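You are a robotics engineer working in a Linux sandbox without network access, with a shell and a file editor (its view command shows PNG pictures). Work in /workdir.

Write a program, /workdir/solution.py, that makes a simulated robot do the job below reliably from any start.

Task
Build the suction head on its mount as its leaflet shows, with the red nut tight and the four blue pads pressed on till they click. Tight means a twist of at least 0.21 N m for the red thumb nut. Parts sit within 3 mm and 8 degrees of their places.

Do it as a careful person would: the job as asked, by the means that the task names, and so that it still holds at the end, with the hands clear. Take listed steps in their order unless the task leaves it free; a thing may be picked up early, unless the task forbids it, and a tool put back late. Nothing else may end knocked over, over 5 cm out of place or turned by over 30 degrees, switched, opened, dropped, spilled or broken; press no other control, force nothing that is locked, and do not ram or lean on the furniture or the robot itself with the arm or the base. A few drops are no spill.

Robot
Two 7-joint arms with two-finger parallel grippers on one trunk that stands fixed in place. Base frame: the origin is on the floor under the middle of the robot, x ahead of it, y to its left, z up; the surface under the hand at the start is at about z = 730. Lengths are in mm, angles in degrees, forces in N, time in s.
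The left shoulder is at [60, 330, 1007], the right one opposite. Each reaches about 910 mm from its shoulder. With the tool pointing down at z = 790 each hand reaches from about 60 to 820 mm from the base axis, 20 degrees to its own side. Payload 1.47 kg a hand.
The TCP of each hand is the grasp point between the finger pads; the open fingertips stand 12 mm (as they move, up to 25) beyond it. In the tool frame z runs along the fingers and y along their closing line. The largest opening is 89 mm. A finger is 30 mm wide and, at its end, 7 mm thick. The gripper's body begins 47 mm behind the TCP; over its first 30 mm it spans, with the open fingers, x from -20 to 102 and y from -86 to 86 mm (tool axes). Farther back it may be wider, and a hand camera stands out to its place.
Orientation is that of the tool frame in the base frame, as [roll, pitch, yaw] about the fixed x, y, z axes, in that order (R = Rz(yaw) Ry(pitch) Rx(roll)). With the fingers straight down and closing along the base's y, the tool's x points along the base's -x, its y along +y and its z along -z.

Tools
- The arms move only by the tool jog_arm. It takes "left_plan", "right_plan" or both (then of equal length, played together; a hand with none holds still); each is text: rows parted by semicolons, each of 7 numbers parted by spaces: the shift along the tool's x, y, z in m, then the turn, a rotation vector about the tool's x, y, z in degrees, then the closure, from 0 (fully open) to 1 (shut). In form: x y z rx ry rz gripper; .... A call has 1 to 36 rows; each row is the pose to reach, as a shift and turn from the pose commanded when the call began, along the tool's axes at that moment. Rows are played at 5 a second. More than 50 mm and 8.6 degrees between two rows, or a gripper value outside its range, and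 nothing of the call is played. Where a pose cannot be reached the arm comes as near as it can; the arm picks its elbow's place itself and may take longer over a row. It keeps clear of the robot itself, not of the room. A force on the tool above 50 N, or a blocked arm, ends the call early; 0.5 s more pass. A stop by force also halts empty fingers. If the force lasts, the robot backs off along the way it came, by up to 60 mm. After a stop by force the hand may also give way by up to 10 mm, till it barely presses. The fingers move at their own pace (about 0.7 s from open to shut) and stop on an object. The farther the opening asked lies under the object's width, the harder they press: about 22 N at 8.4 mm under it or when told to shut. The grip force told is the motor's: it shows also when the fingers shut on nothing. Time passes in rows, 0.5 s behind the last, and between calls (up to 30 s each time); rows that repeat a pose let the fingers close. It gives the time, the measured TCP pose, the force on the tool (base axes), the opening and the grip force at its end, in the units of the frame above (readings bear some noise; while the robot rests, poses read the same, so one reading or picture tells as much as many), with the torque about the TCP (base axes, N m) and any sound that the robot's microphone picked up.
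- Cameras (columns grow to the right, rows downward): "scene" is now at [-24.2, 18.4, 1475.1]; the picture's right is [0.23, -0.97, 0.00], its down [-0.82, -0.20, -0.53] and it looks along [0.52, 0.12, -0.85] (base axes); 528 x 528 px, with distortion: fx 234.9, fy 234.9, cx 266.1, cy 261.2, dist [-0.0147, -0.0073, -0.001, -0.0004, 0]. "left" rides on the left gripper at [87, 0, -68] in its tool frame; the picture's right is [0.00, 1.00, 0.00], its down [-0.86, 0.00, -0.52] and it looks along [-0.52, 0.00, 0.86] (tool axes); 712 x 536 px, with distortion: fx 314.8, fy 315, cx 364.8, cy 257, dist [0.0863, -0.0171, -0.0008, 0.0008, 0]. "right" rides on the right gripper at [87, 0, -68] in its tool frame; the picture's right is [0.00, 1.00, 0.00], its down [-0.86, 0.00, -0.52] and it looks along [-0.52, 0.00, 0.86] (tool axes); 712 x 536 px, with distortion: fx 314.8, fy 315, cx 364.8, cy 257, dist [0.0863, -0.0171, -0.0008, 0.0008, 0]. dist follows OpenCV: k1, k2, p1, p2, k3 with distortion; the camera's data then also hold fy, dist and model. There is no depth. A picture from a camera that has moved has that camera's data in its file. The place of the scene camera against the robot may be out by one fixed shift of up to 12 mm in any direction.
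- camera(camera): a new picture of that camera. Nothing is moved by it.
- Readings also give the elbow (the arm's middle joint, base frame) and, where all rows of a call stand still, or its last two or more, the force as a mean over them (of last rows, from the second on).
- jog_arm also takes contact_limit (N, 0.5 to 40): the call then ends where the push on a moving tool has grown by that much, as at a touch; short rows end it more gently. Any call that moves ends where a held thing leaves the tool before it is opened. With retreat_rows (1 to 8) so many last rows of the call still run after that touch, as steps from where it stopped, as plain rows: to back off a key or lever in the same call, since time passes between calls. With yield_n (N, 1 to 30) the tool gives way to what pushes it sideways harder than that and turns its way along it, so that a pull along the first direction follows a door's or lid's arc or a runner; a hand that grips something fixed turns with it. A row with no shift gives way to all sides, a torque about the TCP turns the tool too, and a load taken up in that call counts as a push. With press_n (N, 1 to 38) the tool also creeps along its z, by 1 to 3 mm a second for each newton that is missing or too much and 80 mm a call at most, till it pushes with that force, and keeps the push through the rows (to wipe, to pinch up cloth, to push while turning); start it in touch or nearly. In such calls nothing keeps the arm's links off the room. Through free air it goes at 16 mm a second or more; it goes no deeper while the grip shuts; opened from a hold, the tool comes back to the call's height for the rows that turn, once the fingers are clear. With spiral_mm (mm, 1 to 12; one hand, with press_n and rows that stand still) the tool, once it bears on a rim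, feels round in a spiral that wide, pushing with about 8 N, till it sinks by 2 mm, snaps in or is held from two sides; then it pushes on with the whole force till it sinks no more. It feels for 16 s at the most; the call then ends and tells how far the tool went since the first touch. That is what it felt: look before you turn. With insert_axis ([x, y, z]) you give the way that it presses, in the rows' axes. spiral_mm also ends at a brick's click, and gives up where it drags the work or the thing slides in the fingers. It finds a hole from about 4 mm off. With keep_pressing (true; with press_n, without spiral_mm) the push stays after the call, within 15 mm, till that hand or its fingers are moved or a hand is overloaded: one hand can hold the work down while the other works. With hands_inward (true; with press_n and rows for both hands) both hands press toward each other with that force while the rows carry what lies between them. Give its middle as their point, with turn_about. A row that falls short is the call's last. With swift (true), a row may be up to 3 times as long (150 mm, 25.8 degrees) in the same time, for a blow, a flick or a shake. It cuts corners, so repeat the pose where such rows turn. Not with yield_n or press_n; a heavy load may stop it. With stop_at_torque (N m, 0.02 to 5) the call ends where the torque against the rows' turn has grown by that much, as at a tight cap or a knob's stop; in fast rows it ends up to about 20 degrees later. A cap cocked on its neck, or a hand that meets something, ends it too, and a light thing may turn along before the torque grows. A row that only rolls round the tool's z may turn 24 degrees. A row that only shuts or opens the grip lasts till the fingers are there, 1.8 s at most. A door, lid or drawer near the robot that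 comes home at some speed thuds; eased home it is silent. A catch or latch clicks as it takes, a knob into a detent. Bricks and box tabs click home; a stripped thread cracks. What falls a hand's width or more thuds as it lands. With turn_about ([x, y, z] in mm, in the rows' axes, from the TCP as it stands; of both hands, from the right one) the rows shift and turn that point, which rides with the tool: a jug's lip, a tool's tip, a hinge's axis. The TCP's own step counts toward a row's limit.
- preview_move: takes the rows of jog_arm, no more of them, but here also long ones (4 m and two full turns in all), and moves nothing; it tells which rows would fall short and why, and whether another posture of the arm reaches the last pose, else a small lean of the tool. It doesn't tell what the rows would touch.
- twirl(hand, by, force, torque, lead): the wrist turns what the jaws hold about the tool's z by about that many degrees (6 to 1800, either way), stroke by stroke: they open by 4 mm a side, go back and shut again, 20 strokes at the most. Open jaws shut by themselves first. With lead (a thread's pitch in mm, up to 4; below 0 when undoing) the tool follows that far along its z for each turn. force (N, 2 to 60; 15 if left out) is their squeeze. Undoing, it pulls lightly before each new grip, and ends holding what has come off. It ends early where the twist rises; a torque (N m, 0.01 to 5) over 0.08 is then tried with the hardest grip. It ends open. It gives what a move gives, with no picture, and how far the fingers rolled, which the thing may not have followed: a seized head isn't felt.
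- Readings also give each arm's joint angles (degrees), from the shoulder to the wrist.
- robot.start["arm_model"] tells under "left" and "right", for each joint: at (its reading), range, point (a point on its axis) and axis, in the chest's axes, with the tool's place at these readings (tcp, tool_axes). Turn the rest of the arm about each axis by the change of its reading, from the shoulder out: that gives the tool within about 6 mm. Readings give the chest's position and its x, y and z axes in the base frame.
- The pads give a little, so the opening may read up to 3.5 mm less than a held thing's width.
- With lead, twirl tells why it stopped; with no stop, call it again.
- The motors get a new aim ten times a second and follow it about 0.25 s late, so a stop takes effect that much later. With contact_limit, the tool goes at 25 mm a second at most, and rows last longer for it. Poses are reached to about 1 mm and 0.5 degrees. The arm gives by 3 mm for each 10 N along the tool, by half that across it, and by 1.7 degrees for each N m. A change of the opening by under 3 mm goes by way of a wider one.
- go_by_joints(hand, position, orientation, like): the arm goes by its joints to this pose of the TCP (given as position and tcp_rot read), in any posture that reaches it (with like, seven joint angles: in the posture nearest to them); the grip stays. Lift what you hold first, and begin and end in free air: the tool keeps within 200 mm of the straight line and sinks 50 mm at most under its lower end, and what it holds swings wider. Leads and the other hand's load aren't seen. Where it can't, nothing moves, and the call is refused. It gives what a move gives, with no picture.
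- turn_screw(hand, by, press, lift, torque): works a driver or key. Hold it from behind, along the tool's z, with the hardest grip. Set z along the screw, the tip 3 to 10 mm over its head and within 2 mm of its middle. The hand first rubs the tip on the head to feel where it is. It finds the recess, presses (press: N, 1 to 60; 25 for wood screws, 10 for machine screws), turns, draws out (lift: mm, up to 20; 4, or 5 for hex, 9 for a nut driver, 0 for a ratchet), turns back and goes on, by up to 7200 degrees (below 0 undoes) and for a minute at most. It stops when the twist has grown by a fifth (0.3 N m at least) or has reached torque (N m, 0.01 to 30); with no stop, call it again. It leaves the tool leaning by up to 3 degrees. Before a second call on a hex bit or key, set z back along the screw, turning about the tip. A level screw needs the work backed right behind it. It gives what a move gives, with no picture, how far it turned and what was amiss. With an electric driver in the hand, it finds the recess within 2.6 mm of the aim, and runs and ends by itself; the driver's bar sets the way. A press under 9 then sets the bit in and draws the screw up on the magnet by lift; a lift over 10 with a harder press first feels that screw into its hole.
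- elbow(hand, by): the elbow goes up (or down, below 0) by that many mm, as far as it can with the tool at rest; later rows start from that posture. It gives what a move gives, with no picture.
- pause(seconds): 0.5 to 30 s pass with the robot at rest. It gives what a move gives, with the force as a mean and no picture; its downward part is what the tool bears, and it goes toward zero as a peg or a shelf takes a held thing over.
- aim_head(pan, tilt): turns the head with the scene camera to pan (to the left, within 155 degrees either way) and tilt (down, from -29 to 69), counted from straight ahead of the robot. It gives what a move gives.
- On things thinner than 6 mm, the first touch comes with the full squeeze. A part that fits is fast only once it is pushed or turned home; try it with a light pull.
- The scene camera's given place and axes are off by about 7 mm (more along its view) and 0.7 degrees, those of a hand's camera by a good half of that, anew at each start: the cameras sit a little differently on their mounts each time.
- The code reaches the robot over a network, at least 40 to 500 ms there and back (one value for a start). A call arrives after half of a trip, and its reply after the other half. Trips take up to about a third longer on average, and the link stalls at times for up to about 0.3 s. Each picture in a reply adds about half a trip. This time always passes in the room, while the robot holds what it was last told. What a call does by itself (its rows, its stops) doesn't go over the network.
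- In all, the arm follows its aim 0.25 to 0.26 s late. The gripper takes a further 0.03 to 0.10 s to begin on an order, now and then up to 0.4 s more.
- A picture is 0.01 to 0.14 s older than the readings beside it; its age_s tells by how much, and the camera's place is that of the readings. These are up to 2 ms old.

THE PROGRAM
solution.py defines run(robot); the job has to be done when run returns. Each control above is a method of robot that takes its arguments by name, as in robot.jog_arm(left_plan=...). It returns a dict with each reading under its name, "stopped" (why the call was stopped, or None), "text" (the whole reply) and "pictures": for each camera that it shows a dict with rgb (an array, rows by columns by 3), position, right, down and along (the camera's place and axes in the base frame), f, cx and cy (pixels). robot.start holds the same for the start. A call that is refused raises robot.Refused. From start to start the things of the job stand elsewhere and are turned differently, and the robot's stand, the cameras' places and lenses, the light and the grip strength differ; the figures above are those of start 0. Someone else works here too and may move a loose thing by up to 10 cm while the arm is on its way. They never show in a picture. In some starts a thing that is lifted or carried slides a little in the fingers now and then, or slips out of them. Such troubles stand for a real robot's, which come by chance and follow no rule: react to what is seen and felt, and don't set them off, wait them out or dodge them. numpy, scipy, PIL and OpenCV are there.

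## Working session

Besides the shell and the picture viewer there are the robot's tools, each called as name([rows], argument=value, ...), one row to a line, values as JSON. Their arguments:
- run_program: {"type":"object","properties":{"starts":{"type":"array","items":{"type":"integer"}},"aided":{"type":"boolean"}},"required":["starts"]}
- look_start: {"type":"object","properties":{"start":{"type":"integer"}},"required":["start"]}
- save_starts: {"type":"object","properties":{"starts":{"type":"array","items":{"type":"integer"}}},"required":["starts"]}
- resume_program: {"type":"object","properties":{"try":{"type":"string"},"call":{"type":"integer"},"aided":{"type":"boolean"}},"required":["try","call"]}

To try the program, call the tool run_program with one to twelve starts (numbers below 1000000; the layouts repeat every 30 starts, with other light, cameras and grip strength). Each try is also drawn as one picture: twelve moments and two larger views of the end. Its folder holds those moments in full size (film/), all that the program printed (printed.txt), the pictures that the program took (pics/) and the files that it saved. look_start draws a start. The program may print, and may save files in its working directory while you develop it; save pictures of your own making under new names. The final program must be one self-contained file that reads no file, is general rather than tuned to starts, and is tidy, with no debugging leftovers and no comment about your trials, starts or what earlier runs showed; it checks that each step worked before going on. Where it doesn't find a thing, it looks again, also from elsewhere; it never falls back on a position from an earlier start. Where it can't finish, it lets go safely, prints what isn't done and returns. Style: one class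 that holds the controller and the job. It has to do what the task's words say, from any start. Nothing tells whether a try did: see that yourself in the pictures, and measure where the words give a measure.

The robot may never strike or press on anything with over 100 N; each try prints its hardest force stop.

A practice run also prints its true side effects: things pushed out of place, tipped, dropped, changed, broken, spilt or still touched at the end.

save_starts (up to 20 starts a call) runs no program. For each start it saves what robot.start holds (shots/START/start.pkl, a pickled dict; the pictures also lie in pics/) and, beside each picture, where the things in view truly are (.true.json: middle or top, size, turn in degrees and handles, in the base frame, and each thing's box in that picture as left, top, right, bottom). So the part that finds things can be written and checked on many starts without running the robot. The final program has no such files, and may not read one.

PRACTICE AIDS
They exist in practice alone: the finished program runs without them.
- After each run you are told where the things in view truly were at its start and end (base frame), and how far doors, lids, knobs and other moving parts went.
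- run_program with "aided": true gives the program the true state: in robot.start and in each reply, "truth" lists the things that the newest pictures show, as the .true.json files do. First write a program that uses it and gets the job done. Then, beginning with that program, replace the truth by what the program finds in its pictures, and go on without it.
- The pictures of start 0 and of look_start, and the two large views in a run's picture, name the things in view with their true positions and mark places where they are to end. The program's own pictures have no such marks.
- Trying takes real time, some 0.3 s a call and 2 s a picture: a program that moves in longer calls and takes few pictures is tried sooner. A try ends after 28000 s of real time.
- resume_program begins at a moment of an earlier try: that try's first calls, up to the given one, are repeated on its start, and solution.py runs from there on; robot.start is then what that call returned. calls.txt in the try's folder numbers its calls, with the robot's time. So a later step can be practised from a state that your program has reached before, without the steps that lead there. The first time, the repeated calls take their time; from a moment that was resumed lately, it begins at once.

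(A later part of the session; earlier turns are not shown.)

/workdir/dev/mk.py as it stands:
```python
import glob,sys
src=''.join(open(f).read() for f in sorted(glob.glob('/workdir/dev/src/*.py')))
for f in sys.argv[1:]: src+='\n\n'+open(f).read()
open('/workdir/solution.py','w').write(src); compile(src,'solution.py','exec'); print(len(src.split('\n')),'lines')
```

View /workdir/runs/037_start336/film.png

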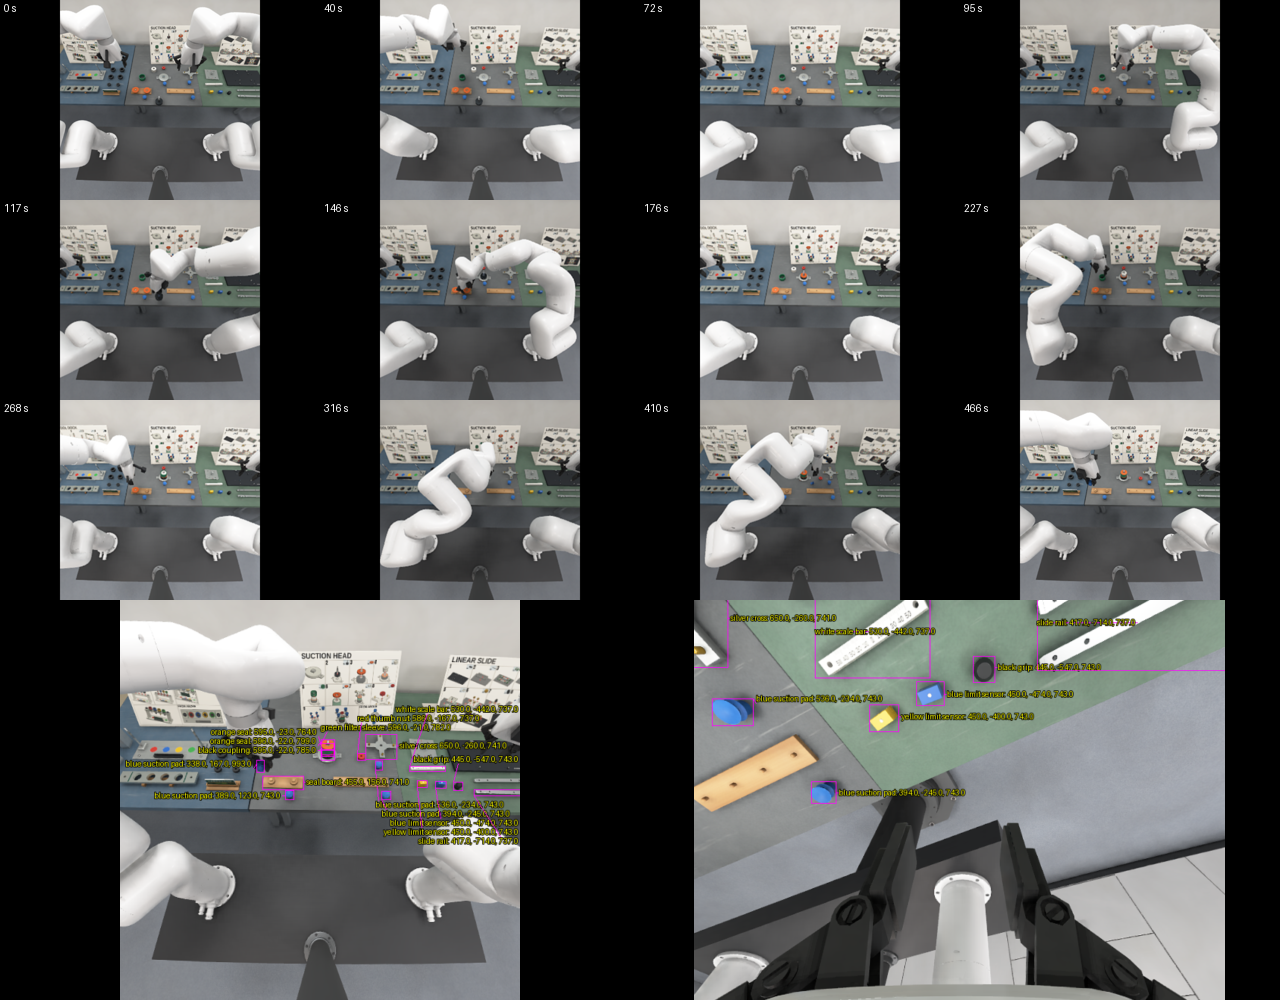

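```bash
cd /workdir && sed -n 800,1130p solution.py
```

```text
        gaps = np.maximum(np.hypot(points[:, :1] - x, points[:, 1:2] - y) - radius, points[:, 2:] - top)
        if not from_above:
            gaps = np.maximum(gaps, underside - points[:, 2:])
        return min(gaps.min(initial=99), self.before_leaflet(points).min() - 4)

    def best_pose(self, goals, width, opening, others, reach=622, margin=2, entry=0.0):
        """Of these goals, the one that is easiest to reach and leaves most room, or None.

        The hand is to come straight down, and then to go along its fingers for the length of entry.
        """
        shape, columns, ranked = self.gripper(width, opening), self.columns(others), []
        for goal in goals:
            stretches = [self.stretch(goal.hand, np.r_[goal.place[:2], z], goal.axes) for z in (goal.place[2], TRAVEL)]
            wrist = abs(goal.yaw - self.bearing(goal.hand, goal.place))
            if max(stretches) > reach or min(stretches) < 170 or wrist > (135 if abs(goal.tilt) < 25 else 105):
                continue
            if self.is_blocked(goal):
                continue
            idle = np.linalg.norm(self.aims[goal.hand].place - self.parking(goal.hand).place) < 30
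            from_trunk = np.linalg.norm((goal.place - 247 * goal.axes[:, 2])[:2])
            strain = max(max(stretches) - 560, 8 * (max(stretches) - 605), 220 - min(stretches),
                         4 * (200 - from_trunk), 0) / 25
            slant = abs(goal.tilt) / 5 + 3 * (goal.tilt != 0) + 3 * (abs(goal.tilt) > 25)
            ranked.append(((wrist / 70) ** 2 + slant + strain + idle, goal))
        least, best = np.inf, None
        for cost, goal in sorted(ranked, key=lambda pair: pair[0]):
            if cost - 12 >= least:
                break
            room = np.inf
            for back in np.unique(np.linspace(0, entry, 5)):
                if room > margin:
                    points = (shape - [0, 0, back]) @ goal.axes.T + goal.place
                    room = min(room, self.clearance(points, columns, back == entry))
            if room > margin and cost - min(room, 12) < least:
                least, best = cost - min(room, 12), goal
        return best

    def span(self, part):
        """The width by which a part is gripped: a toppled coupling is taken by its disc, a cross by one arm."""
        widths = {"coupling": 2 * PROFILES["coupling"][0][0], "cross": ARM.width} if self.toppled(part) else {}
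        return widths.get(part.kind, GRIPS[part.kind][0])

    def grasp(self, part, hand, yaw, tilt, ahead=0.0):
        """The pose from which a hand grips a part, or the spot on it that lies ahead of its middle."""
        _, height, past = GRIPS[part.kind]
        floor = min(part.place[2] + height - past, part.place[2] + 1.5 if part.kind != "coupling" else np.inf)
        awkward = self.toppled(part) or abs(tilt) > 25
        if awkward:
            height, past = (21.0, 12.0) if part.kind == "pad" else (PROFILES[part.kind][-1][1] / 2, 8.0)
            floor = self.floor(part) + 1.5
        axes, forward = tool_axes(yaw, tilt), turn("z", yaw)[:, 0]
        spot = part.place + part.axes[:, 2] * height
        if part.kind == "cross":
            spot, ahead = spot + ahead * max([*part.axes.T[:2], *-part.axes.T[:2]], key=forward.dot), 0.0
        corner = past * axes[:, 2] - 15 * np.sign(tilt) * axes[:, 0]  # the lowest corner of the fingertips
        lift = max(0, max(floor, TABLE + 1.5) - spot[2] - corner[2])
        if awkward:
            ahead -= np.clip(corner @ forward / 2, -lift, lift)
        place = spot + ahead * forward - (fingertip(self.span(part)) - past) * axes[:, 2] + UP * lift
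        return self.goal(hand, place, yaw, tilt)

    def hold(self, part, pose, width):
        """How a part sits in a hand that grips it from a pose, once the fingers have centred and squared it."""
        axes, middle = pose.axes.T @ part.axes, (self.middle(part) - pose.place) @ pose.axes
        length, axis = PROFILES[part.kind][-1][1], axes[:, 2]
        by_ends = abs(axis[1]) > 0.4 and abs(width - length) < abs(width - self.span(part))
        squared = axis * ([0, 1, 0] if by_ends else [1, 0, 1]) + 1e-6
        axes = Rotation.align_vectors([squared], [axis])[0].as_matrix() @ axes
        return Record(kind=part.kind, hand=pose.hand, width=width, pose=pose, axes=axes,
                      offset=middle * [1, 0, 1] - axes[:, 2] * length / 2)

    @staticmethod
    def upright_tilt(held):
        """The tilt of the tool at which a held part stands upright."""
        x, _, z = held.axes[:, 2]
        return wrap(np.degrees(np.arctan2(x, -z)) - 15, 180 if held.kind in REVERSIBLE else 360) + 15

    def plan_seat(self, held):
        """The pose in which a hand holds its part upright on the present seat, or None."""
        target, tilt = self.seated(len(self.built), held.hand), self.upright_tilt(held)
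        if abs(tilt) > (6 if held.kind == "seal" else 27):
            return None
        target.place[2] += THREAD * (held.kind == "nut")
        tilt *= abs(tilt) > 1.5
        first = heading(target.axes[:, 0]) - heading(tool_axes(0, tilt) @ held.axes[:, 0])
        yaws = first + np.arange(0, 360, 90 if held.kind in KEYED else 15)
        goals = [self.goal(held.hand, target.place - tool_axes(yaw, tilt) @ held.offset, yaw, tilt) for yaw in yaws]
        others = self.parts + [part for part in self.built if part.kind in ("nut", "pad")]
        reach = 634 if held is self.held else 612 if tilt else 628
        return self.best_pose(goals, held.width, held.width + 15, others, reach)

    def plan_grasp(self, part, others, direct, margin=2):
        """A grasp that lets the part go straight onto the mount, or else one to set it down anew."""
        lean, width = self.lean(part), self.span(part)

        def held(hand, yaw, tilt):
            return self.hold(part, self.grasp(part, hand, yaw, tilt), width)

        aheads = (0,) if margin > 0 else (0, -7, 7)
        if not self.toppled(part):
            square = part.kind == "cross" or hasattr(part, "skew")
            yaws = heading(part.axes[:, 0]) + 45 * (part.kind == "cross") + np.arange(0, 360, 90 if square else 10)
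            tilts = (0, 8, 16, 22, -8, -16) + (-30, 34, 46, 58) * (part.kind in ("nut", "pad"))
            tilts = (0,) if direct and part.kind == "coupling" else tilts
            ways = [(hand, tilt) for hand in HANDS for tilt in tilts
                    if not direct or self.plan_seat(held(hand, yaws[0], tilt))]
            choices = [[(hand, yaw, tilt) for hand, tilt in ways for yaw in yaws]]
        elif direct:
            return None
        elif part.kind == "cross":
            arms = [arm for arm, across in permutations(part.axes.T[:2]) if abs(across[2]) < abs(arm[2]) + 0.2]
            yaws, aheads = [heading(side * arm) for arm in arms for side in (1, -1)], (-ARM.spot, ARM.spot)
            ways = [(hand, yaw, tilt) for hand in HANDS for yaw in yaws for tilt in range(-30, 60, 8)]
            choices = [[way for way in ways if abs(self.upright_tilt(held(*way))) < 18]]
        else:
            # Best are the grasps from which the wrist can bring the part nearest to upright.
            skews = [0] if margin > 0 else [0, -20, 20] if part.kind == "coupling" else range(0, 180, 20)
            yaws = range(0, 360, 15) if lean > 150 else np.add.outer(skews, [0, 180]).ravel() + heading(part.axes[:, 2])
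            ways = [(hand, yaw, tilt) for hand in HANDS for yaw in yaws for tilt in (-30, -15, 0, 15, 30, 45, 58)]
            needed = np.array([self.upright_tilt(held(*way)) for way in ways])
            left = np.abs(needed - np.clip(needed, *TILTS))
            choices = [[way for way, rest in zip(ways, left) if rest < most]
                       for most in (max(20, lean - 80), max(40, lean - 55), 180)]
        entry = ENTRY * (self.lowest(part) < TABLE + 5)
        for ways in choices:
            goals = [self.grasp(part, *way, ahead) for way in ways for ahead in aheads]
            goal = self.best_pose(goals, width, width + 18, others, margin=margin, entry=entry)
            if goal:
                return goal
        return None

    # ------------------------------------------------------------------ taking stock

    def wanted(self):
        """The kinds of the parts still to be built in, one entry a part."""
        return ORDER[len(self.built):]

    def missing(self, kind):
        """Whether fewer loose parts of a kind are known than are still needed."""
        return sum(part.kind == kind for part in self.parts) < self.wanted().count(kind)

    def others(self, part):
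        """The parts that stand round a part."""
        return [other for other in self.parts + self.built if self.apart(other, part) > 10]

    def loose_parts(self, views):
        """The parts still to be built in that the views show lying about."""
        seat, loose = self.seated(len(self.built)), []
        for part in self.detect(views, sorted(set(self.wanted()))):
            fallen = self.lean(part) > 5
            if self.floor(part) == TABLE:
                about = 35 < self.apart(part, self.mount) < (350 if fallen and part.score < 0.8 else 520)
            else:
                about = self.apart(part, seat) > 8 or part.kind == "cross" and part.place[2] > seat.place[2] + 6
            if about and not (fallen and any(self.apart(part, decoy) < 20 for decoy in self.decoys)):
                loose.append(part)
        return loose

    def survey(self, sideways=0.0):
        """Looks over the bench with both hands, and lists the loose parts and the boards."""
        for hand in HANDS:
            self.rise(hand, TRAVEL + 40)
        self.overview = []
        for ahead, tilt in ((320, 17), (460, 17), (600, 24)):
            place = np.array([ahead + sideways / 2, 175 + sideways, TABLE + 280])
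            self.move(*[self.goal(hand, place * [1, side, 1], sideways / 3 * side, tilt)
                        for hand, side in zip(HANDS, (1, -1))], opening=89, hold=2)
            self.overview += [self.look(hand) for hand in HANDS]
        if self.mount is None:
            self.leaflet = self.area = None
            self.mount = next(iter(self.detect(self.overview, ["mount"])), None)
            if self.mount is None:
                return
        self.leaflet = self.leaflet or self.find_leaflet(self.overview)
        self.parts, surplus = [], []
        for part in self.loose_parts(self.overview):
            (self.parts if self.missing(part.kind) and (sideways or not part.vague) else surplus).append(part)
        if not any(map(self.missing, self.wanted())) and all(self.lean(part) < 5 for part in self.parts):
            self.decoys += surplus
        wood = []
        for view in self.overview:
            colours, valid, places = self.from_above(view, self.mount.place + UP * 8, 400, 4.0)
            mask = self.tinted("wood", cv2.cvtColor(colours / 255, cv2.COLOR_RGB2HSV))
            mask &= valid & (self.before_leaflet(places) > 10)
            wood.append(cv2.morphologyEx(mask.astype(np.uint8), cv2.MORPH_OPEN, np.ones((5, 5))))
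        self.boards = places[::2, ::2][np.any(wood, axis=0)[::2, ::2]]

    def take_stock(self):
        """Surveys, from other places if need be, till the mount, the leaflet and all parts are found."""
        for sideways in (0.0, 70.0, -45.0):
            self.survey(sideways)
            if self.leaflet is not None and len(self.parts) == len(self.wanted()):
                break
        if self.mount is None:
            raise Setback("the mount was not found")
        if self.area is None:
            self.area = cv2.convexHull(np.array([part.place[:2] for part in [self.mount, *self.parts]], np.float32))

    def calibrate(self, hand):
        """Finds how the camera truly sits on the hand, from views all round the mount."""
        views = [view for view in self.overview if view.hand == hand]
        bearing = self.bearing(hand, self.mount.place)
        for wrist, tilt in ((-115, 0), (-55, 32), (0, -8), (55, 32), (115, 0)):
            axes = tool_axes(bearing + wrist, tilt)
            sight = axes @ [-0.42, 0, 0.91]
            lens = axes @ self.cameras[hand].place
            place = self.mount.place - lens + sight * (TRAVEL - 15 + lens[2] - TABLE) / sight[2]
            goal = self.within_reach(hand, place, bearing + wrist, tilt)
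            if not self.is_blocked(goal):
                self.travel(goal)
                views.append(self.look(hand))
        mount = Record(kind="mount", place=self.mount.place.copy(), axes=self.mount.axes)
        parts = [mount] + [part for part in self.parts if part.axes[2, 2] > 0.99]
        spreads = [(8, 8, 5 if part.kind in RESTS else 0.15, 0.01, 0.01, 0.01 if part.kind in TINTS else 4)
                   for part in parts]
        self.fit(parts, views, spreads, (14, 12, 10, 8, 6, 4, 3, 2, 2), calibrate=hand)
        if mount.score < 0.6 or np.median([part.score for part in parts if part.shown]) < 0.65:
            self.cameras[hand].error, self.mount = np.zeros(7), next(iter(self.mounts.values()), None)
            raise Setback(f"the {hand} camera could not be calibrated")
        self.mount = self.mounts[hand] = mount

    def prepare(self):
        """Takes stock, and calibrates both cameras while the mount is still bare."""
        self.take_stock()
        for hand in sorted(HANDS, key=lambda hand: -np.linalg.norm(SHOULDERS[hand] - self.mount.place)):
            if hand not in self.mounts:
                self.calibrate(hand)

    def confirm(self, part, hand, yaw):
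        """Takes a close look at a part; tells whether it and its neighbours are still as they were listed."""
        if self.apart(part, self.mount) < SHADOW and "cross" not in self.wanted():
            bearing = self.bearing(hand, part.place)
            yaw = bearing + np.clip(wrap(heading(part.place - self.mount.place) - bearing), -120, 120)
        x, y, z = self.middle(part)
        self.travel(self.within_reach(hand, (x, y, max(z + 85, TRAVEL)), yaw, 0), opening=self.span(part) + 18)
        found = [new for new in self.loose_parts([self.look(hand)]) if not new.vague or self.lean(part) > 5]
        unseen, strays, unchanged = list(self.parts), [], False
        for new in found:
            old = next((old for old in unseen if old.kind == new.kind and self.apart(old, new) < 15), None)
            if old is None:
                strays.append(new)
                continue
            unseen = [other for other in unseen if other is not old]
            if old is part:
                unchanged = self.apart(old, new) < 12 and abs(old.axes[2, 2] - new.axes[2, 2]) < 0.3
                old.place, old.axes = new.place, old.axes if hasattr(part, "skew") and unchanged else new.axes
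        gone = [part] if any(old is part for old in unseen) else []
        for new in (new for new in strays if new.score > 0.75):
            alike = [old for old in unseen if old.kind == new.kind and self.apart(old, new) < 130]
            if self.missing(new.kind):
                self.parts.append(new)
            elif alike:
                gone.append(min(alike, key=lambda old: (old is not part, self.apart(old, new))))
                self.parts.append(new)
                unchanged = False
        self.parts = [old for old in self.parts if not any(old is other for other in gone)]
        return unchanged

    # ------------------------------------------------------------------ handling parts

    def pick(self, part, goal):
        """Grips a part and lifts it; tells whether it is held."""
        hand, width, now = goal.hand, self.span(part), self.pose(goal.hand)
        back = -goal.axes[:, 2] if self.lowest(part) < TABLE + 5 else UP  # off a peg it has to go straight up
        entry = self.goal(hand, goal.place + ENTRY * back, goal.yaw, goal.tilt)
        if angle_between(now, goal) > 5 or np.linalg.norm((now.place - entry.place)[:2]) > 8:
            above = self.goal(hand, entry.place, goal.yaw, goal.tilt, height=max(TRAVEL, entry.place[2]))
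            self.travel(above, opening=width + 18)
        self.retreat = None if self.move(entry, step=5, opening=width + 18, hold=0, limit=6) else entry
        if not self.retreat or not self.settle(goal, within=0.8) or self.move(goal, step=4, limit=6):
            self.blocked.append(goal)
            raise Setback(f"the fingers met something on the way to the {part.kind}")
        reading = self.grip(hand, 0)
        if part.kind == "coupling" and not self.toppled(part) and width - 3 < reading < 1.5 * width + 1:
            # Fingers that rest on the square's corners stand wider than on its flats.
            skew = np.degrees(np.arcsin(min(reading / width / np.sqrt(2), 1))) - 45 if reading > width + 0.7 else 0
            before = getattr(part, "skew", 90.0)
            part.skew = np.copysign(skew, before if skew < abs(before) else -before)
            part.axes = turn("z", goal.yaw + part.skew)
            if skew:
                self.grip(hand, width + 18)
                self.back_out()
                return False
        if abs(reading - width) > (0.62 * width if self.toppled(part) else 3):
            raise Setback(f"the fingers did not close on the {part.kind}")
        self.held = self.hold(part, self.pose(hand), reading)
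        self.parts = [other for other in self.parts if other is not part]
        self.back_out()
        return True

    def back_out(self):
        """Takes the hand back along its fingers, to where it can rise freely."""
        entry, self.retreat = self.retreat, None
        if entry:
            self.move(entry, step=10, hold=0)

    def carried(self):
        """The held part, where it now is."""
        held, now = self.held, self.pose(self.held.hand)
        return Record(kind=held.kind, place=now.place + now.axes @ held.offset, axes=now.axes @ held.axes)

    def check_hold(self):
        """Measures how the part sits in the fingers, and gives the picture."""
        view, now, fits = self.look(self.held.hand), self.pose(self.held.hand), []
        for ahead, down, pivot in ((0, 0, 0), (0, 6, 0), (6, 0, 0), (-6, 0, 0), (0, 0, 14), (0, 0, -14), (0, 12, 0)):
            part, swing = self.carried(), Rotation.from_rotvec(now.axes[:, 1] * np.radians(pivot)).as_matrix()
            pinch = now.place + now.axes[:, 2] * (fingertip(self.held.width) - GRIPS[part.kind][2])
            part.place = pinch + swing @ (part.place - pinch) + now.axes @ [ahead, 0, down]
            part.axes = swing @ part.axes
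            spread = (3, 1, 3, 0.3, 2, 2 if part.kind == "cross" else 0.01)
            self.fit([part], [view], [spread], (16, 12, 8, 6, 4, 3, 2, 2), now.axes)
            fits.append(part)
            if part.score > 0.75:
                break
        part = max(fits, key=lambda part: part.score + 0.08 * (part is fits[0]))
        if part.score > 0.5:
            if part.kind == "nut":
                self.turn_over(view, part)
            self.held.offset, self.held.axes = (part.place - now.place) @ now.axes, now.axes.T @ part.axes
        return view

    def release(self):
        """Lets go of the held part and lifts the hand clear of it."""
        self.ease(self.held.hand)
        held, self.held = self.held, None
        self.grip(held.hand, held.width + 15)
        self.rise(held.hand, self.pose(held.hand).place[2] + 25, step=10)

    def free_spots(self, near):
        """Bare places on the bench from which a part can be built in later, nearest first."""
        room = 0
```

```bash
cd /workdir && sed -n 1130,1440p solution.py
```

```text
        room = 0
        for view in self.overview:
            colours, valid, places = self.from_above(view, self.mount.place, 400, 2.5)
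            bare = valid & (cv2.Canny(cv2.medianBlur(colours.astype(np.uint8), 5), 60, 90) == 0)
            room = np.maximum(room, 2.5 * cv2.distanceTransform(bare.astype(np.uint8), cv2.DIST_L2, 5))
        radius = 68 if self.held.kind == "cross" else max(r for r, _ in PROFILES[self.held.kind])
        spots = places[::6, ::6][room[::6, ::6] > radius + 10] * [1, 1, 0] + UP * TABLE
        columns = self.columns(self.parts)
        gaps = (np.linalg.norm(spots[:, None, :2] - columns[:, :2], axis=2) - columns[:, 2]).min(axis=1) - radius
        ranked, builders = [], self.builders()
        for spot, gap in zip(spots, gaps):
            inside = cv2.pointPolygonTest(self.area, tuple(spot[:2]), True)
            distance = np.linalg.norm((spot - self.mount.place)[:2])
            stretch = min(self.stretch(hand, spot + UP * (TRAVEL - TABLE), tool_axes(0, 0)) for hand in builders)
            if gap > 12 and inside > -15 and distance > 135 and stretch < 605:
                shortfalls = [45 - gap, 130 - self.before_leaflet(spot), 170 - distance, stretch - 520, 20 - inside]
                cramped = np.maximum(shortfalls, 0) @ [5, 4, 2, 2, 2]
                ranked.append((np.linalg.norm((spot - near)[:2]) + cramped, spot))
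        return [spot for _, spot in sorted(ranked, key=lambda pair: pair[0])]

    def set_down(self):
        """Puts the held part on a bare place, as near to upright as the wrist allows."""
        held, hand = self.held, self.held.hand
        self.rise(hand)
        self.check_hold()
        tilt = np.clip(self.upright_tilt(held), *TILTS)
        for spot in self.free_spots(self.pose(hand).place)[:60]:
            goals = []
            for yaw in range(0, 360, 15):
                axes = tool_axes(yaw, tilt)
                part = Record(kind=held.kind, place=axes @ held.offset, axes=axes @ held.axes)
                goals.append(self.goal(hand, spot - np.r_[self.middle(part)[:2], self.lowest(part)], yaw, tilt))
            goal = self.best_pose(goals, held.width, held.width + 15, self.parts + self.built)
            if goal:
                break
        else:
            goal = self.goal(hand, held.pose.place, held.pose.yaw, held.pose.tilt)
        self.travel(self.goal(hand, goal.place, goal.yaw, goal.tilt, height=max(TRAVEL, goal.place[2] + 105)))
        self.move(self.goal(hand, height=goal.place[2] + 35), hold=0)
        self.move(self.goal(hand, height=goal.place[2] + 5), step=5, limit=5)
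        self.move(self.goal(hand, height=goal.place[2] - 4), step=2, limit=3)
        part = self.carried()
        if self.lean(part) < 30 or self.lean(part) > 150 and part.kind in REVERSIBLE:
            part.place, part.axes = np.r_[self.middle(part)[:2], TABLE], turn("z", heading(part.axes[:, 0]))
        self.parts.append(part)
        self.release()
        self.unwind(hand)
        return part

    def fetch(self, part, aside=False, seen_by=()):
        """Picks up this part, or its like, ready to be built in; or only moves it aside.

        A part that cannot go straight onto the mount from where it lies is first set down anew.
        """
        kind, doubted = part.kind, None
        for _ in range(24):
            if not any(part is other for other in self.parts):
                if aside:
                    return
                part, seen_by = self.choose(kind), ()
            direct = None if aside else self.plan_grasp(part, self.others(part), True)
            goal = direct or self.plan_grasp(part, self.others(part), False)
            if goal is None and not aside and self.clear_round(part):
                continue
            goal = goal or self.plan_grasp(part, self.others(part), False, margin=-5)
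            if goal is None:
                raise Setback(f"the {kind} cannot be gripped where it is")
            if goal.hand not in seen_by and self.apart(part, self.mount) > 10:
                # A part that the close look misses is still taken if a new survey shows it at the same place.
                shown_again = (doubted is not None and doubted is not part and self.apart(part, doubted) < 6
                               and not getattr(part, "vague", False))
                seen_by = (*seen_by, goal.hand) if shown_again or self.confirm(part, goal.hand, goal.yaw) else ()
                doubted = None if seen_by else part
            elif self.pick(part, goal):
                if direct:
                    return
                part, seen_by = self.set_down(), ()
                if aside:
                    return
        raise Setback(f"the {kind} could not be picked up")

    def choose(self, kind):
        """The loose part of a kind that is best taken next."""
        if self.missing(kind):
            self.take_stock()
        alike = [part for part in self.parts if part.kind == kind]
        alike.sort(key=lambda part: self.apart(part, self.mount))
        if not alike:
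            raise Setback(f"no {kind} was found")
        near = [part for part in alike if self.apart(part, self.mount) < SHADOW]
        return next((part for parts, direct in ((near, False), (alike, True), (alike, False)) for part in parts
                     if self.plan_grasp(part, self.others(part), direct)), alike[0])

    def clear_round(self, part):
        """Moves aside a neighbour that keeps the fingers from a part; tells whether there was one."""
        if self.plan_grasp(part, self.built, False):
            for other in sorted(self.parts, key=lambda other: self.apart(other, part)):
                near = other is not part and self.apart(other, part) < 130
                if near and self.plan_grasp(other, self.others(other), False):
                    self.fetch(other, aside=True)
                    return True
        return False

    def make_way(self):
        """Moves aside the parts that the growing stack would put out of the fingers' reach."""
        step, cross = len(self.built), ORDER.index("cross")
        for part in list(self.parts):
            if step <= cross and part.kind != ORDER[step] and self.apart(part, self.mount) < 170:
                own = len(ORDER) - 1 - ORDER[::-1].index(part.kind)
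                stack = [self.seated(coming) for coming in range(own if step == cross else min(own, cross))]
                staying = [other for other in self.parts if other is not part and other.kind in ORDER[own:]]
                now = self.plan_grasp(part, self.others(part), False)
                later = self.plan_grasp(part, stack + staying, False, margin=4)
                if now and (later is None or abs(later.tilt) > max(abs(now.tilt), 8)):
                    self.fetch(part, aside=True)

    # ------------------------------------------------------------------ building

    def seated(self, step, hand=None):
        """The part of a step as it is to sit, by one hand's measure."""
        kind, height, _ = STEPS[step]
        base = self.mounts.get(hand, self.mount)
        place = base.place
        if kind == "pad":
            base = next((part for part in self.built if part.kind == "cross"), base)
            place = base.place + base.axes @ NIPPLES[step - ORDER.index("pad")]
        return Record(kind=kind, place=np.r_[place[:2], TABLE + height], axes=base.axes)

    def hover(self, hand, yaw, tilt=0.0):
        """Goes to where the camera sees the whole stack."""
        tall = self.wanted()[0] == "pad" or self.wanted()[0] == "cross" and not (self.held or self.placed)
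        self.travel(self.within_reach(hand, np.r_[self.mount.place[:2], TRAVEL + 30 * tall], yaw, tilt))

    def insert(self, seat, feelers):
        """Lowers the held part onto its seat. Where it meets a rim, it tries the next shift and turn."""
        hand, slide = seat.hand, STEPS[len(self.built)][2]
        level = slide
        overhang = max(0.0, fingertip(self.held.width) - self.held.offset[2] - 2)  # the fingertips may land first
        for shift, twist in feelers:
            self.settle(self.goal(hand, seat.place + shift + UP * (level + 2), seat.yaw + twist, seat.tilt))
            level, before = self.pose(hand).place[2] - seat.place[2], np.inf
            while level < before - 4:
                self.move(self.goal(hand, height=seat.place[2] - 5), step=3.0 if level > 30 else 1.6, limit=4)
                level, before = self.pose(hand).place[2] - seat.place[2], level
                if level < min(5.0, slide / 2) + overhang:
                    return True
                self.aims[hand].place = self.pose(hand).place + 0.12 * np.array(self.state[hand + "_contact_force"])
        self.move(self.goal(hand, height=seat.place[2] + slide + 8), step=4, hold=0)
        return False

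    def put_on(self):
        """Takes the held part to its seat, and lets go of it there."""
        hand, kind = self.held.hand, self.held.kind
        seat = self.plan_seat(self.held) or self.aims[hand]
        for radius, count in ((0.0, 1), (1.0, 5), (2.0, 9)):
            self.hover(hand, seat.yaw, seat.tilt)
            view = self.check_hold()
            if kind == "pad":
                self.fit([self.built[ORDER.index("cross")]], [view], [(1, 1, 0.3, 0.2, 0.2, 4)])
            seat, self.clicked = self.plan_seat(self.held), False
            if seat is None:
                raise Setback(f"the {kind} cannot be put on as it is held")
            feelers = [(shift, 0.0) for shift in [np.zeros(3), *circle(radius, 0, count)]]
            if kind in KEYED:
                feelers[1:1] = [(np.zeros(3), side * (3.0 + 2.5 * radius)) for side in (1, -1)]
            now = self.pose(hand)
            if np.linalg.norm((now.place - seat.place)[:2]) > 3 or abs(now.yaw - seat.yaw) > 10:
                self.move(self.goal(hand, seat.place, seat.yaw, seat.tilt, height=TRAVEL))
            if self.insert(seat, feelers):
                break
        else:
            raise Setback(f"the {kind} would not go onto its seat")
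        if kind == "pad" and not self.clicked:
            self.move(self.goal(hand, self.pose(hand).place, height=seat.place[2] - 8), step=1.2, limit=8)
        self.placed = True
        self.release()

    def working_hand(self):
        """The hand that is nearest to the present seat, of those that reach it."""
        return min(self.builders(), key=lambda hand: np.linalg.norm(self.pose(hand).place - self.mount.place))

    def inspect(self):
        """The part of the present step as it is seen on its seat or on its way down to it, or None."""
        hand, slide = self.working_hand(), STEPS[len(self.built)][2]
        bearing = self.bearing(hand, self.mount.place)
        for wrist in (np.clip(self.aims[hand].yaw - bearing, -110, 110), 60, -60):
            self.hover(hand, bearing + wrist)
            view, target, fits = self.look(hand), self.seated(len(self.built), hand), []
            for above in np.arange(0, slide + 4, 8.0):
                part = Record(kind=target.kind, place=target.place + UP * above, axes=target.axes)
                self.fit([part], [view], [(1, 1, 4, 0.01, 0.01, 3 if part.kind == "cross" else 0.01)])
                part.gap = part.place[2] - target.place[2]
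                part.score -= 0.25 * (part.gap > 12)
                fits.append(part)
            part = max(fits, key=lambda part: part.score)
            if part.score > 0.45 and self.apart(part, target) < 3.5 + 0.2 * abs(part.gap) and part.gap > -4:
                return part
        return None

    def tighten(self):
        """Runs the nut down its thread; tells whether the wrist came to feel well over the twist asked for."""
        hand = self.working_hand()
        nut = self.seated(len(self.built), hand)
        goal = self.grasp(nut, hand, self.bearing(hand, nut.place), 0)
        height = goal.place[2] + THREAD / 2
        if np.linalg.norm((self.pose(hand).place - goal.place)[:2]) > 5:
            self.travel(self.goal(hand, goal.place, goal.yaw, 0, height=TRAVEL))
        self.move(self.goal(hand, goal.place, goal.yaw, 0, height=height + 25), opening=GRIPS["nut"][0] + 16, hold=0)
        for torque in (0.3, 0.3, 0.3, 0.3, 0.26, 0.24):
            if not self.settle(self.goal(hand, goal.place, goal.yaw, 0, height=height), within=0.6):
                raise Setback("the fingers met something on the way to the nut")
            self.state = self.robot.twirl(hand=hand, by=1800, lead=PITCH, torque=torque)
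            self.aims[hand], self.openings[hand] = self.pose(hand), self.state[hand + "_grip_width"]
            height = max(self.aims[hand].place[2], goal.place[2])
            if "torque asked" in self.state["text"]:
                return True
        return False

    def push_home(self):
        """Presses the pad on its nipple with the shut fingertips; tells whether it clicked."""
        hand = self.working_hand()
        top = self.seated(len(self.built), hand).place + UP * (PROFILES["pad"][-1][1] + fingertip(0))
        self.travel(self.goal(hand, top, self.bearing(hand, top), 0, height=TRAVEL), opening=0)
        self.settle(self.goal(hand, top + UP * 13), within=1.0)
        for force in (6, 12):
            if not self.clicked:
                self.move(self.goal(hand, top - UP * 12), step=1.5, limit=force)
        self.ease(hand)
        self.rise(hand, step=10)
        return self.clicked

    def build_step(self):
        """Builds in the next part of the leaflet, and checks that it sits."""
        kind = ORDER[len(self.built)]
        if not self.placed:
            self.make_way()
            self.fetch(self.choose(kind))
            self.put_on()
        for _ in range(3):
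            fast = self.tighten() if kind == "nut" else kind != "pad" or self.clicked or self.push_home()
            part = self.inspect()
            if part is None:
                self.take_stock()
                self.placed = self.missing(kind)
                if not self.placed:
                    break
            if fast and (part is None or part.gap < 4):
                self.built.append(self.seated(len(self.built)))
                self.placed = False
                return
            if part and part.gap >= 4 and not (kind in ("nut", "pad") and fast):
                self.parts, self.placed = [*self.parts, part], False
                self.fetch(part, seen_by=[self.working_hand()])
                self.put_on()
        raise Setback(f"the {kind} is not on its seat")

    def free_hands(self):
        """Lifts the hands clear of the work, and sets down what they hold."""
        if self.held:
            self.rise(self.held.hand, step=10)
            self.unwind(self.held.hand)
            self.set_down()
        for hand in HANDS:
            if self.pose(hand).place[2] < TRAVEL - 10:
                self.grip(hand, max(self.openings[hand], self.state[hand + "_grip_width"] + 8))
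                self.back_out()
                self.rise(hand, step=10)
            self.unwind(hand)

    def recover(self):
        """Finds out how things stand after a setback."""
        self.free_hands()
        if not (self.placed and self.inspect()):
            self.survey()
            self.clicked &= self.placed
            self.placed = self.missing(self.wanted()[0]) and (self.placed or self.inspect() is not None)

    def build(self):
        """Does the whole job, going on after setbacks, and says what is left undone."""
        setbacks, unsure = 0, False
        while self.wanted() and setbacks < PATIENCE:
            try:
                if len(self.mounts) < len(HANDS):
                    self.prepare()
                elif unsure:
                    self.recover()
                unsure = False
                self.build_step()
                setbacks = 0
            except (Setback, self.robot.Refused) as trouble:
                setbacks, unsure = setbacks + 1, True
                self.say(f"Setback: {trouble}")
        for _ in range(3):
            try:
                self.free_hands()
                for hand in HANDS:
                    self.rise(hand)
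                    self.move(self.parking(hand), hold=0)
                break
            except (Setback, self.robot.Refused) as trouble:
                self.say(f"Setback: {trouble}")
        self.say("Not done: " + ", ".join(self.wanted()) if self.wanted() else "The suction head is built.")

    @staticmethod
    def say(text):
        print(text)


def run(robot):
    Builder(robot).build()
```

```bash
cd /workdir && ls runs/037_start336 && tail -n 70 runs/037_start336/calls.txt | cut -c1-220
```

```text
calls.txt
film
film.png
pics
printed.txt
solution.py
137 319.0 s jog_arm
138 320.2 s jog_arm
139 321.5 s jog_arm
140 323.1 s jog_arm
141 324.8 s jog_arm
142 326.6 s jog_arm
143 329.1 s jog_arm
144 330.4 s jog_arm
145 333.9 s jog_arm
146 334.2 s camera
147 334.8 s camera
148 337.3 s jog_arm
149 337.7 s camera
150 338.2 s camera
151 340.7 s jog_arm
152 341.1 s camera
153 341.6 s camera
154 365.2 s jog_arm
155 368.3 s jog_arm
156 368.6 s camera
157 371.7 s jog_arm
158 376.0 s jog_arm
159 379.0 s jog_arm
160 380.3 s jog_arm
161 381.6 s jog_arm
162 383.2 s jog_arm
163 385.1 s jog_arm
164 386.8 s jog_arm
165 387.1 s camera
166 390.4 s jog_arm
167 392.3 s jog_arm
168 394.5 s jog_arm
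169 396.4 s jog_arm
170 398.1 s jog_arm
171 399.6 s jog_arm
172 401.2 s jog_arm
173 404.7 s jog_arm
174 410.0 s jog_arm
175 410.4 s camera
176 416.2 s jog_arm
177 419.2 s jog_arm
178 420.4 s jog_arm
179 421.7 s jog_arm
180 423.4 s jog_arm
181 425.4 s jog_arm
182 427.1 s jog_arm
183 427.4 s camera
184 432.3 s jog_arm
185 434.0 s jog_arm
186 436.5 s jog_arm
187 436.8 s camera
188 439.2 s jog_arm
189 440.9 s jog_arm
190 443.3 s jog_arm
191 445.5 s jog_arm
192 447.2 s jog_arm
193 448.6 s jog_arm
194 449.7 s jog_arm
195 451.2 s jog_arm
196 452.3 s jog_arm
197 453.7 s jog_arm
198 454.8 s jog_arm
199 456.2 s jog_arm
200 457.3 s jog_arm
201 458.7 s jog_arm
202 459.7 s jog_arm
203 461.1 s jog_arm
204 462.2 s jog_arm
205 463.8 s jog_arm
206 464.9 s jog_arm
```

```bash
cd /workdir && cat dev/dbg.py dev/rundbg.py && cat /tmp/sub.py && ls dev /tmp/*.py && python3 dev/mk.py dev/dbg.py dev/rundbg.py
```

```text
import pickle,time,traceback
np.set_printoptions(precision=2,suppress=True,linewidth=200)
LOG=open('log.txt','w')
def log(*a):
    print(*a,file=LOG,flush=True)
class Spy:
    LIMIT=1900
    def __init__(s,r):
        s.r=r; s.start=r.start; s.Refused=r.Refused; s.n=0; s.last=r.start; s.truth=r.start.get('truth')
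        if not all(h in (r.start.get('pictures') or {}) for h in HANDS):
            s.start=dict(r.start,pictures={h:r.camera(camera=h)['pictures'][h] for h in HANDS})
    def __getattr__(s,name):
        def call(**kw):
            if s.last['t']>s.LIMIT: raise RuntimeError('too long')
            s.n+=1; L=getattr(s.r,name)(**kw)
            if 'truth' in L: s.truth=L['truth']
            if name=='camera':
                pickle.dump({'pictures':{h:{k:v for k,v in p.items() if k!='rgb'} for h,p in L['pictures'].items()},'truth':L.get('truth'),'last':{k:v for k,v in s.last.items() if k not in('pictures','truth','text')},'err':{h:c.error.copy() for h,c in s.b.cameras.items()},'mem':{k:getattr(s.b,k) for k in ('parts','built','mount','leaflet','held','mounts','boards')},'cams':{h:vars(c).copy() for h,c in s.b.cameras.items()}},open(f'v{s.n:03d}.pkl','wb'))
                log(f'{s.n} camera',kw['camera']); return L
            if name=='preview_move': return L
            s.last=L
            hs=[h for h in HANDS if h+'_plan' in kw or kw.get('hand')==h]
            x=[l[:150] for l in L['text'].split('\n') if not l.startswith(('left_','right_','chest','head','t:')) and 'joints allow' not in l]
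            for h in hs:
                p=s.b.aims[h]
                log(f"{s.n} {name[:3]} {h[0]} t{L['t']} at",L[h+'_position'],'err',(np.array(L[h+'_position'])+UP*s.b.cameras[h].error[6]-p.place).round(1),f'y{p.yaw:.0f} t{p.tilt:.0f}','j7',L[h+'_joint angles'][6],'F',L[h+'_contact_force'],'w',L[h+'_grip_width'],*([f"lim{kw['contact_limit']}"] if 'contact_limit' in kw else []),*x)
            return L
        return call
def pp(p): return f"{p.kind} {p.place.round(2)} yaw {heading(p.axes[:,0]):.1f} lean {np.degrees(np.arccos(np.clip(p.axes[2,2],-1,1))):.1f} s{getattr(p,'score',-1):.2f}"
class Debug(Builder):
    def __init__(s,robot):
        s.lastfit=None; spy=Spy(robot); spy.b=s; super().__init__(spy)
    def tru(s,kind,near):
        T=s.robot.truth or []; T=T.get('things',[]) if isinstance(T,dict) else T
        name={'nut':'red thumb','filter':'white filter','seal':'orange seal','pad':'suction pad'}.get(kind,kind)
        T=sorted([t for t in T if name in t['name']],key=lambda t:np.linalg.norm(np.array(t['centre'])-near))[:1]
        return [(t['centre'],t['yaw'],t['tilt']) for t in T]
    def survey(s,*a):
        super().survey(*a); log('SURVEY',s.mount and pp(s.mount),s.leaflet and (s.leaflet.foot,heading(s.leaflet.away),s.leaflet.ends),len(s.boards)); [log('   ',pp(p),s.tru(p.kind,p.place)) for p in s.parts]
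    def calibrate(s,h):
        try: super().calibrate(h)
        finally: e=s.cameras[h].error; log('CALIB',h,e[:3],np.degrees(e[3:6]),e[6:],pp(s.mount))
    def confirm(s,part,hand,yaw):
        a=pp(part); r=super().confirm(part,hand,yaw); log('CONFIRM',r,a,'->',pp(part),s.tru(part.kind,part.place),len(s.parts)); return r
    def detect(s,views,kinds,*a):
        F=super().detect(views,kinds,*a)
        if len(views)==1: log('   seen',[f'{p.kind} {p.place[0]:.0f},{p.place[1]:.0f},{p.place[2]:.0f} {p.score:.2f}'+('' if p.axes[2,2]>.99 else f' up{p.axes[2,2]:.1f}') for p in F])
        return F
    def fit(s,parts,*a,**k):
        super().fit(parts,*a,**k); s.lastfit=max([parts[0]]+([s.lastfit] if s.lastfit else []),key=lambda p:p.score)
    def check_hold(s):
        s.lastfit=None; o=s.held.offset.copy(); v=super().check_hold(); c=s.carried()
        log('HOLD',s.held.kind,o,'->',s.held.offset,f'tilt {s.upright_tilt(s.held):.1f} score {s.lastfit.score:.2f}','mid',s.middle(c),s.tru(c.kind,c.place)); return v
    def inspect(s):
        s.lastfit=None; r=super().inspect(); t=s.seated(len(s.built)); log('INSPECT',r if r is None else round(r.gap,1),pp(s.lastfit),'want',t.place,s.tru(t.kind,t.place)); return r
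    def insert(s,seat,feelers):
        n=s.robot.n; r=super().insert(seat,feelers); log('INSERT',s.held.kind,r,'calls',s.robot.n-n,'rel',s.pose(seat.hand).place-seat.place,'clicked',s.clicked); return r
    def build_step(s):
        k=s.wanted()[0]; log('STEP',len(s.built),k,'t',s.state['t']); super().build_step()
    def set_down(s):
        p=super().set_down(); log('SETDOWN',pp(p)); return p
    def say(s,*a): log('##',f't{s.state["t"]:.0f} step{len(s.built)}',*a)
def run(robot):
    b=Debug(robot)
    try: b.build()
    except Exception: log('## CRASH',traceback.format_exc())
    print(''.join(l[:230]+('' if len(l)<=230 else '\n') for l in open('log.txt') if l.startswith('##') or l.startswith('  File') or 'Error' in l))
def sub(f,a,b,n=1):
    s=open(f).read(); assert s.count(a)>=1,(f,a); open(f,'w').write(s.replace(a,b) if n==0 else s.replace(a,b,n))
def meth(f,name,new):
    s=open(f).read(); i=s.index(f'    def {name}(')
    if s[:i].endswith('    @staticmethod\n'): i-=len('    @staticmethod\n')
    import re
    m=re.search(r'\n\n(?=    (def |@|# ---))',s[i+20:]); j=i+20+m.end() if m else len(s)
    open(f,'w').write(s[:i]+new.rstrip('\n')+('\n\n' if new else '')+s[j:])
P='/workdir/dev/src/'
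H=P+'a_head.py'; I=P+'a_init.py'; B=P+'b_see.py'; C=P+'c_find.py'; D=P+'d_move.py'; J=P+'e_job.py'; F=P+'f_build.py'
/tmp/a.py
/tmp/brass.py
/tmp/col.py
/tmp/e.py
/tmp/e1.py
/tmp/e10.py
/tmp/e2.py
/tmp/e3.py
/tmp/e4.py
/tmp/e5.py
/tmp/e6.py
/tmp/e7.py
/tmp/e8.py
/tmp/e9.py
/tmp/exp1.py
/tmp/l.py
/tmp/last.py
/tmp/lc.py
/tmp/lf.py
/tmp/m.py
/tmp/pic.py
/tmp/prof.py
/tmp/s.py
/tmp/saved.py
/tmp/sh2.py
/tmp/shape.py
/tmp/solution_027.py
/tmp/solution_030_clean.py
/tmp/solution_037_clean.py
/tmp/sub.py
/tmp/t.py
/tmp/t1.py
/tmp/v1.py
/tmp/v2.py
/tmp/v3.py
/tmp/v4.py
/tmp/v5.py
/tmp/v6.py
/tmp/v7.py
/tmp/v8.py

dev:
ba.py
base.py
data.pkl
data.py
dbg.py
drop.py
ev.py
evd.py
evs.py
feas.py
kin.py
layouts.py
mk.py
mont.py
near.py
offline.py
rect.py
run.py
rundbg.py
src
t_cross.py
t_resume.py
t_unwind.py
1507 lines
```

run_program(starts=[336], aided=true)

```text
start 336: the program ran to its end; ended at 875 s after 344 calls; force stops 0; side effects: none; picture: runs/038_start336/film.png
truly, at the start (base frame, mm): black coupling middle [359.0, 13.0, 773.0], turned -151.0 degrees; orange seal middle [456.0, 201.0, 748.0], turned -91.0 degrees; orange seal middle [454.0, 111.0, 748.0], turned -91.0 degrees; white filter middle [676.0, 65.0, 745.0], turned 8.0 degrees; green filter sleeve middle [584.0, 160.0, 745.0], turned -52.0 degrees; silver cross middle [650.0, -260.0, 741.0], turned -2.0 degrees; red thumb nut middle [702.0, -22.0, 737.0], turned -162.0 degrees; blue suction pad middle [536.0, -234.0, 743.0], turned -88.0 degrees; blue suction pad middle [389.0, 123.0, 743.0], turned 5.0 degrees; blue suction pad middle [394.0, -245.0, 743.0], turned -63.0 degrees; blue suction pad middle [521.0, -30.0, 743.0], turned 21.0 degrees; pad board middle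 [460.0, -157.0, 737.0], turned -90.0 degrees; dock sign middle [435.0, 390.0, 757.0], turned -90.0 degrees; black thumb nut middle [510.0, 352.0, 737.0], turned 90.0 degrees; seal board middle [455.0, 156.0, 741.0], turned -91.0 degrees; sign foot middle [435.0, 390.0, 739.0], turned -90.0 degrees
truly, at the end (base frame, mm): black coupling middle [595.0, -21.0, 785.0], turned -180.0 degrees; orange seal middle [596.0, -21.0, 799.0], turned -48.0 degrees; orange seal middle [595.0, -21.0, 764.0], turned -107.0 degrees; green filter sleeve middle [595.0, -20.0, 782.0], turned -67.0 degrees; silver cross middle [596.0, -21.0, 813.0], turned 89.0 degrees; red thumb nut middle [595.0, -21.0, 821.0], turned 143.0 degrees; blue suction pad middle [542.0, -21.0, 827.0], turned -73.0 degrees; blue suction pad middle [595.0, -75.0, 827.0], turned 50.0 degrees; blue suction pad middle [650.0, -22.0, 827.0], turned -50.0 degrees; blue suction pad middle [596.0, 33.0, 827.0], turned -40.0 degrees; blue limit sensor middle [450.0, -474.0, 743.0], turned -96.0 degrees; black grip middle [445.0, -547.0, 743.0], turned 90.0 degrees; dock sign middle [435.0, 390.0, 757.0], turned -90.0 degrees; yellow limit sensor middle [450.0, -400.0, 743.0], turned -84.0 degrees; sign foot middle [435.0, 390.0, 739.0], turned -90.0 degrees; black thumb nut middle [510.0, 427.0, 737.0], turned 90.0 degrees
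## t403 step5 Setback: the fingers met something on the way to the cross
## t875 step11 The suction head is built.
```

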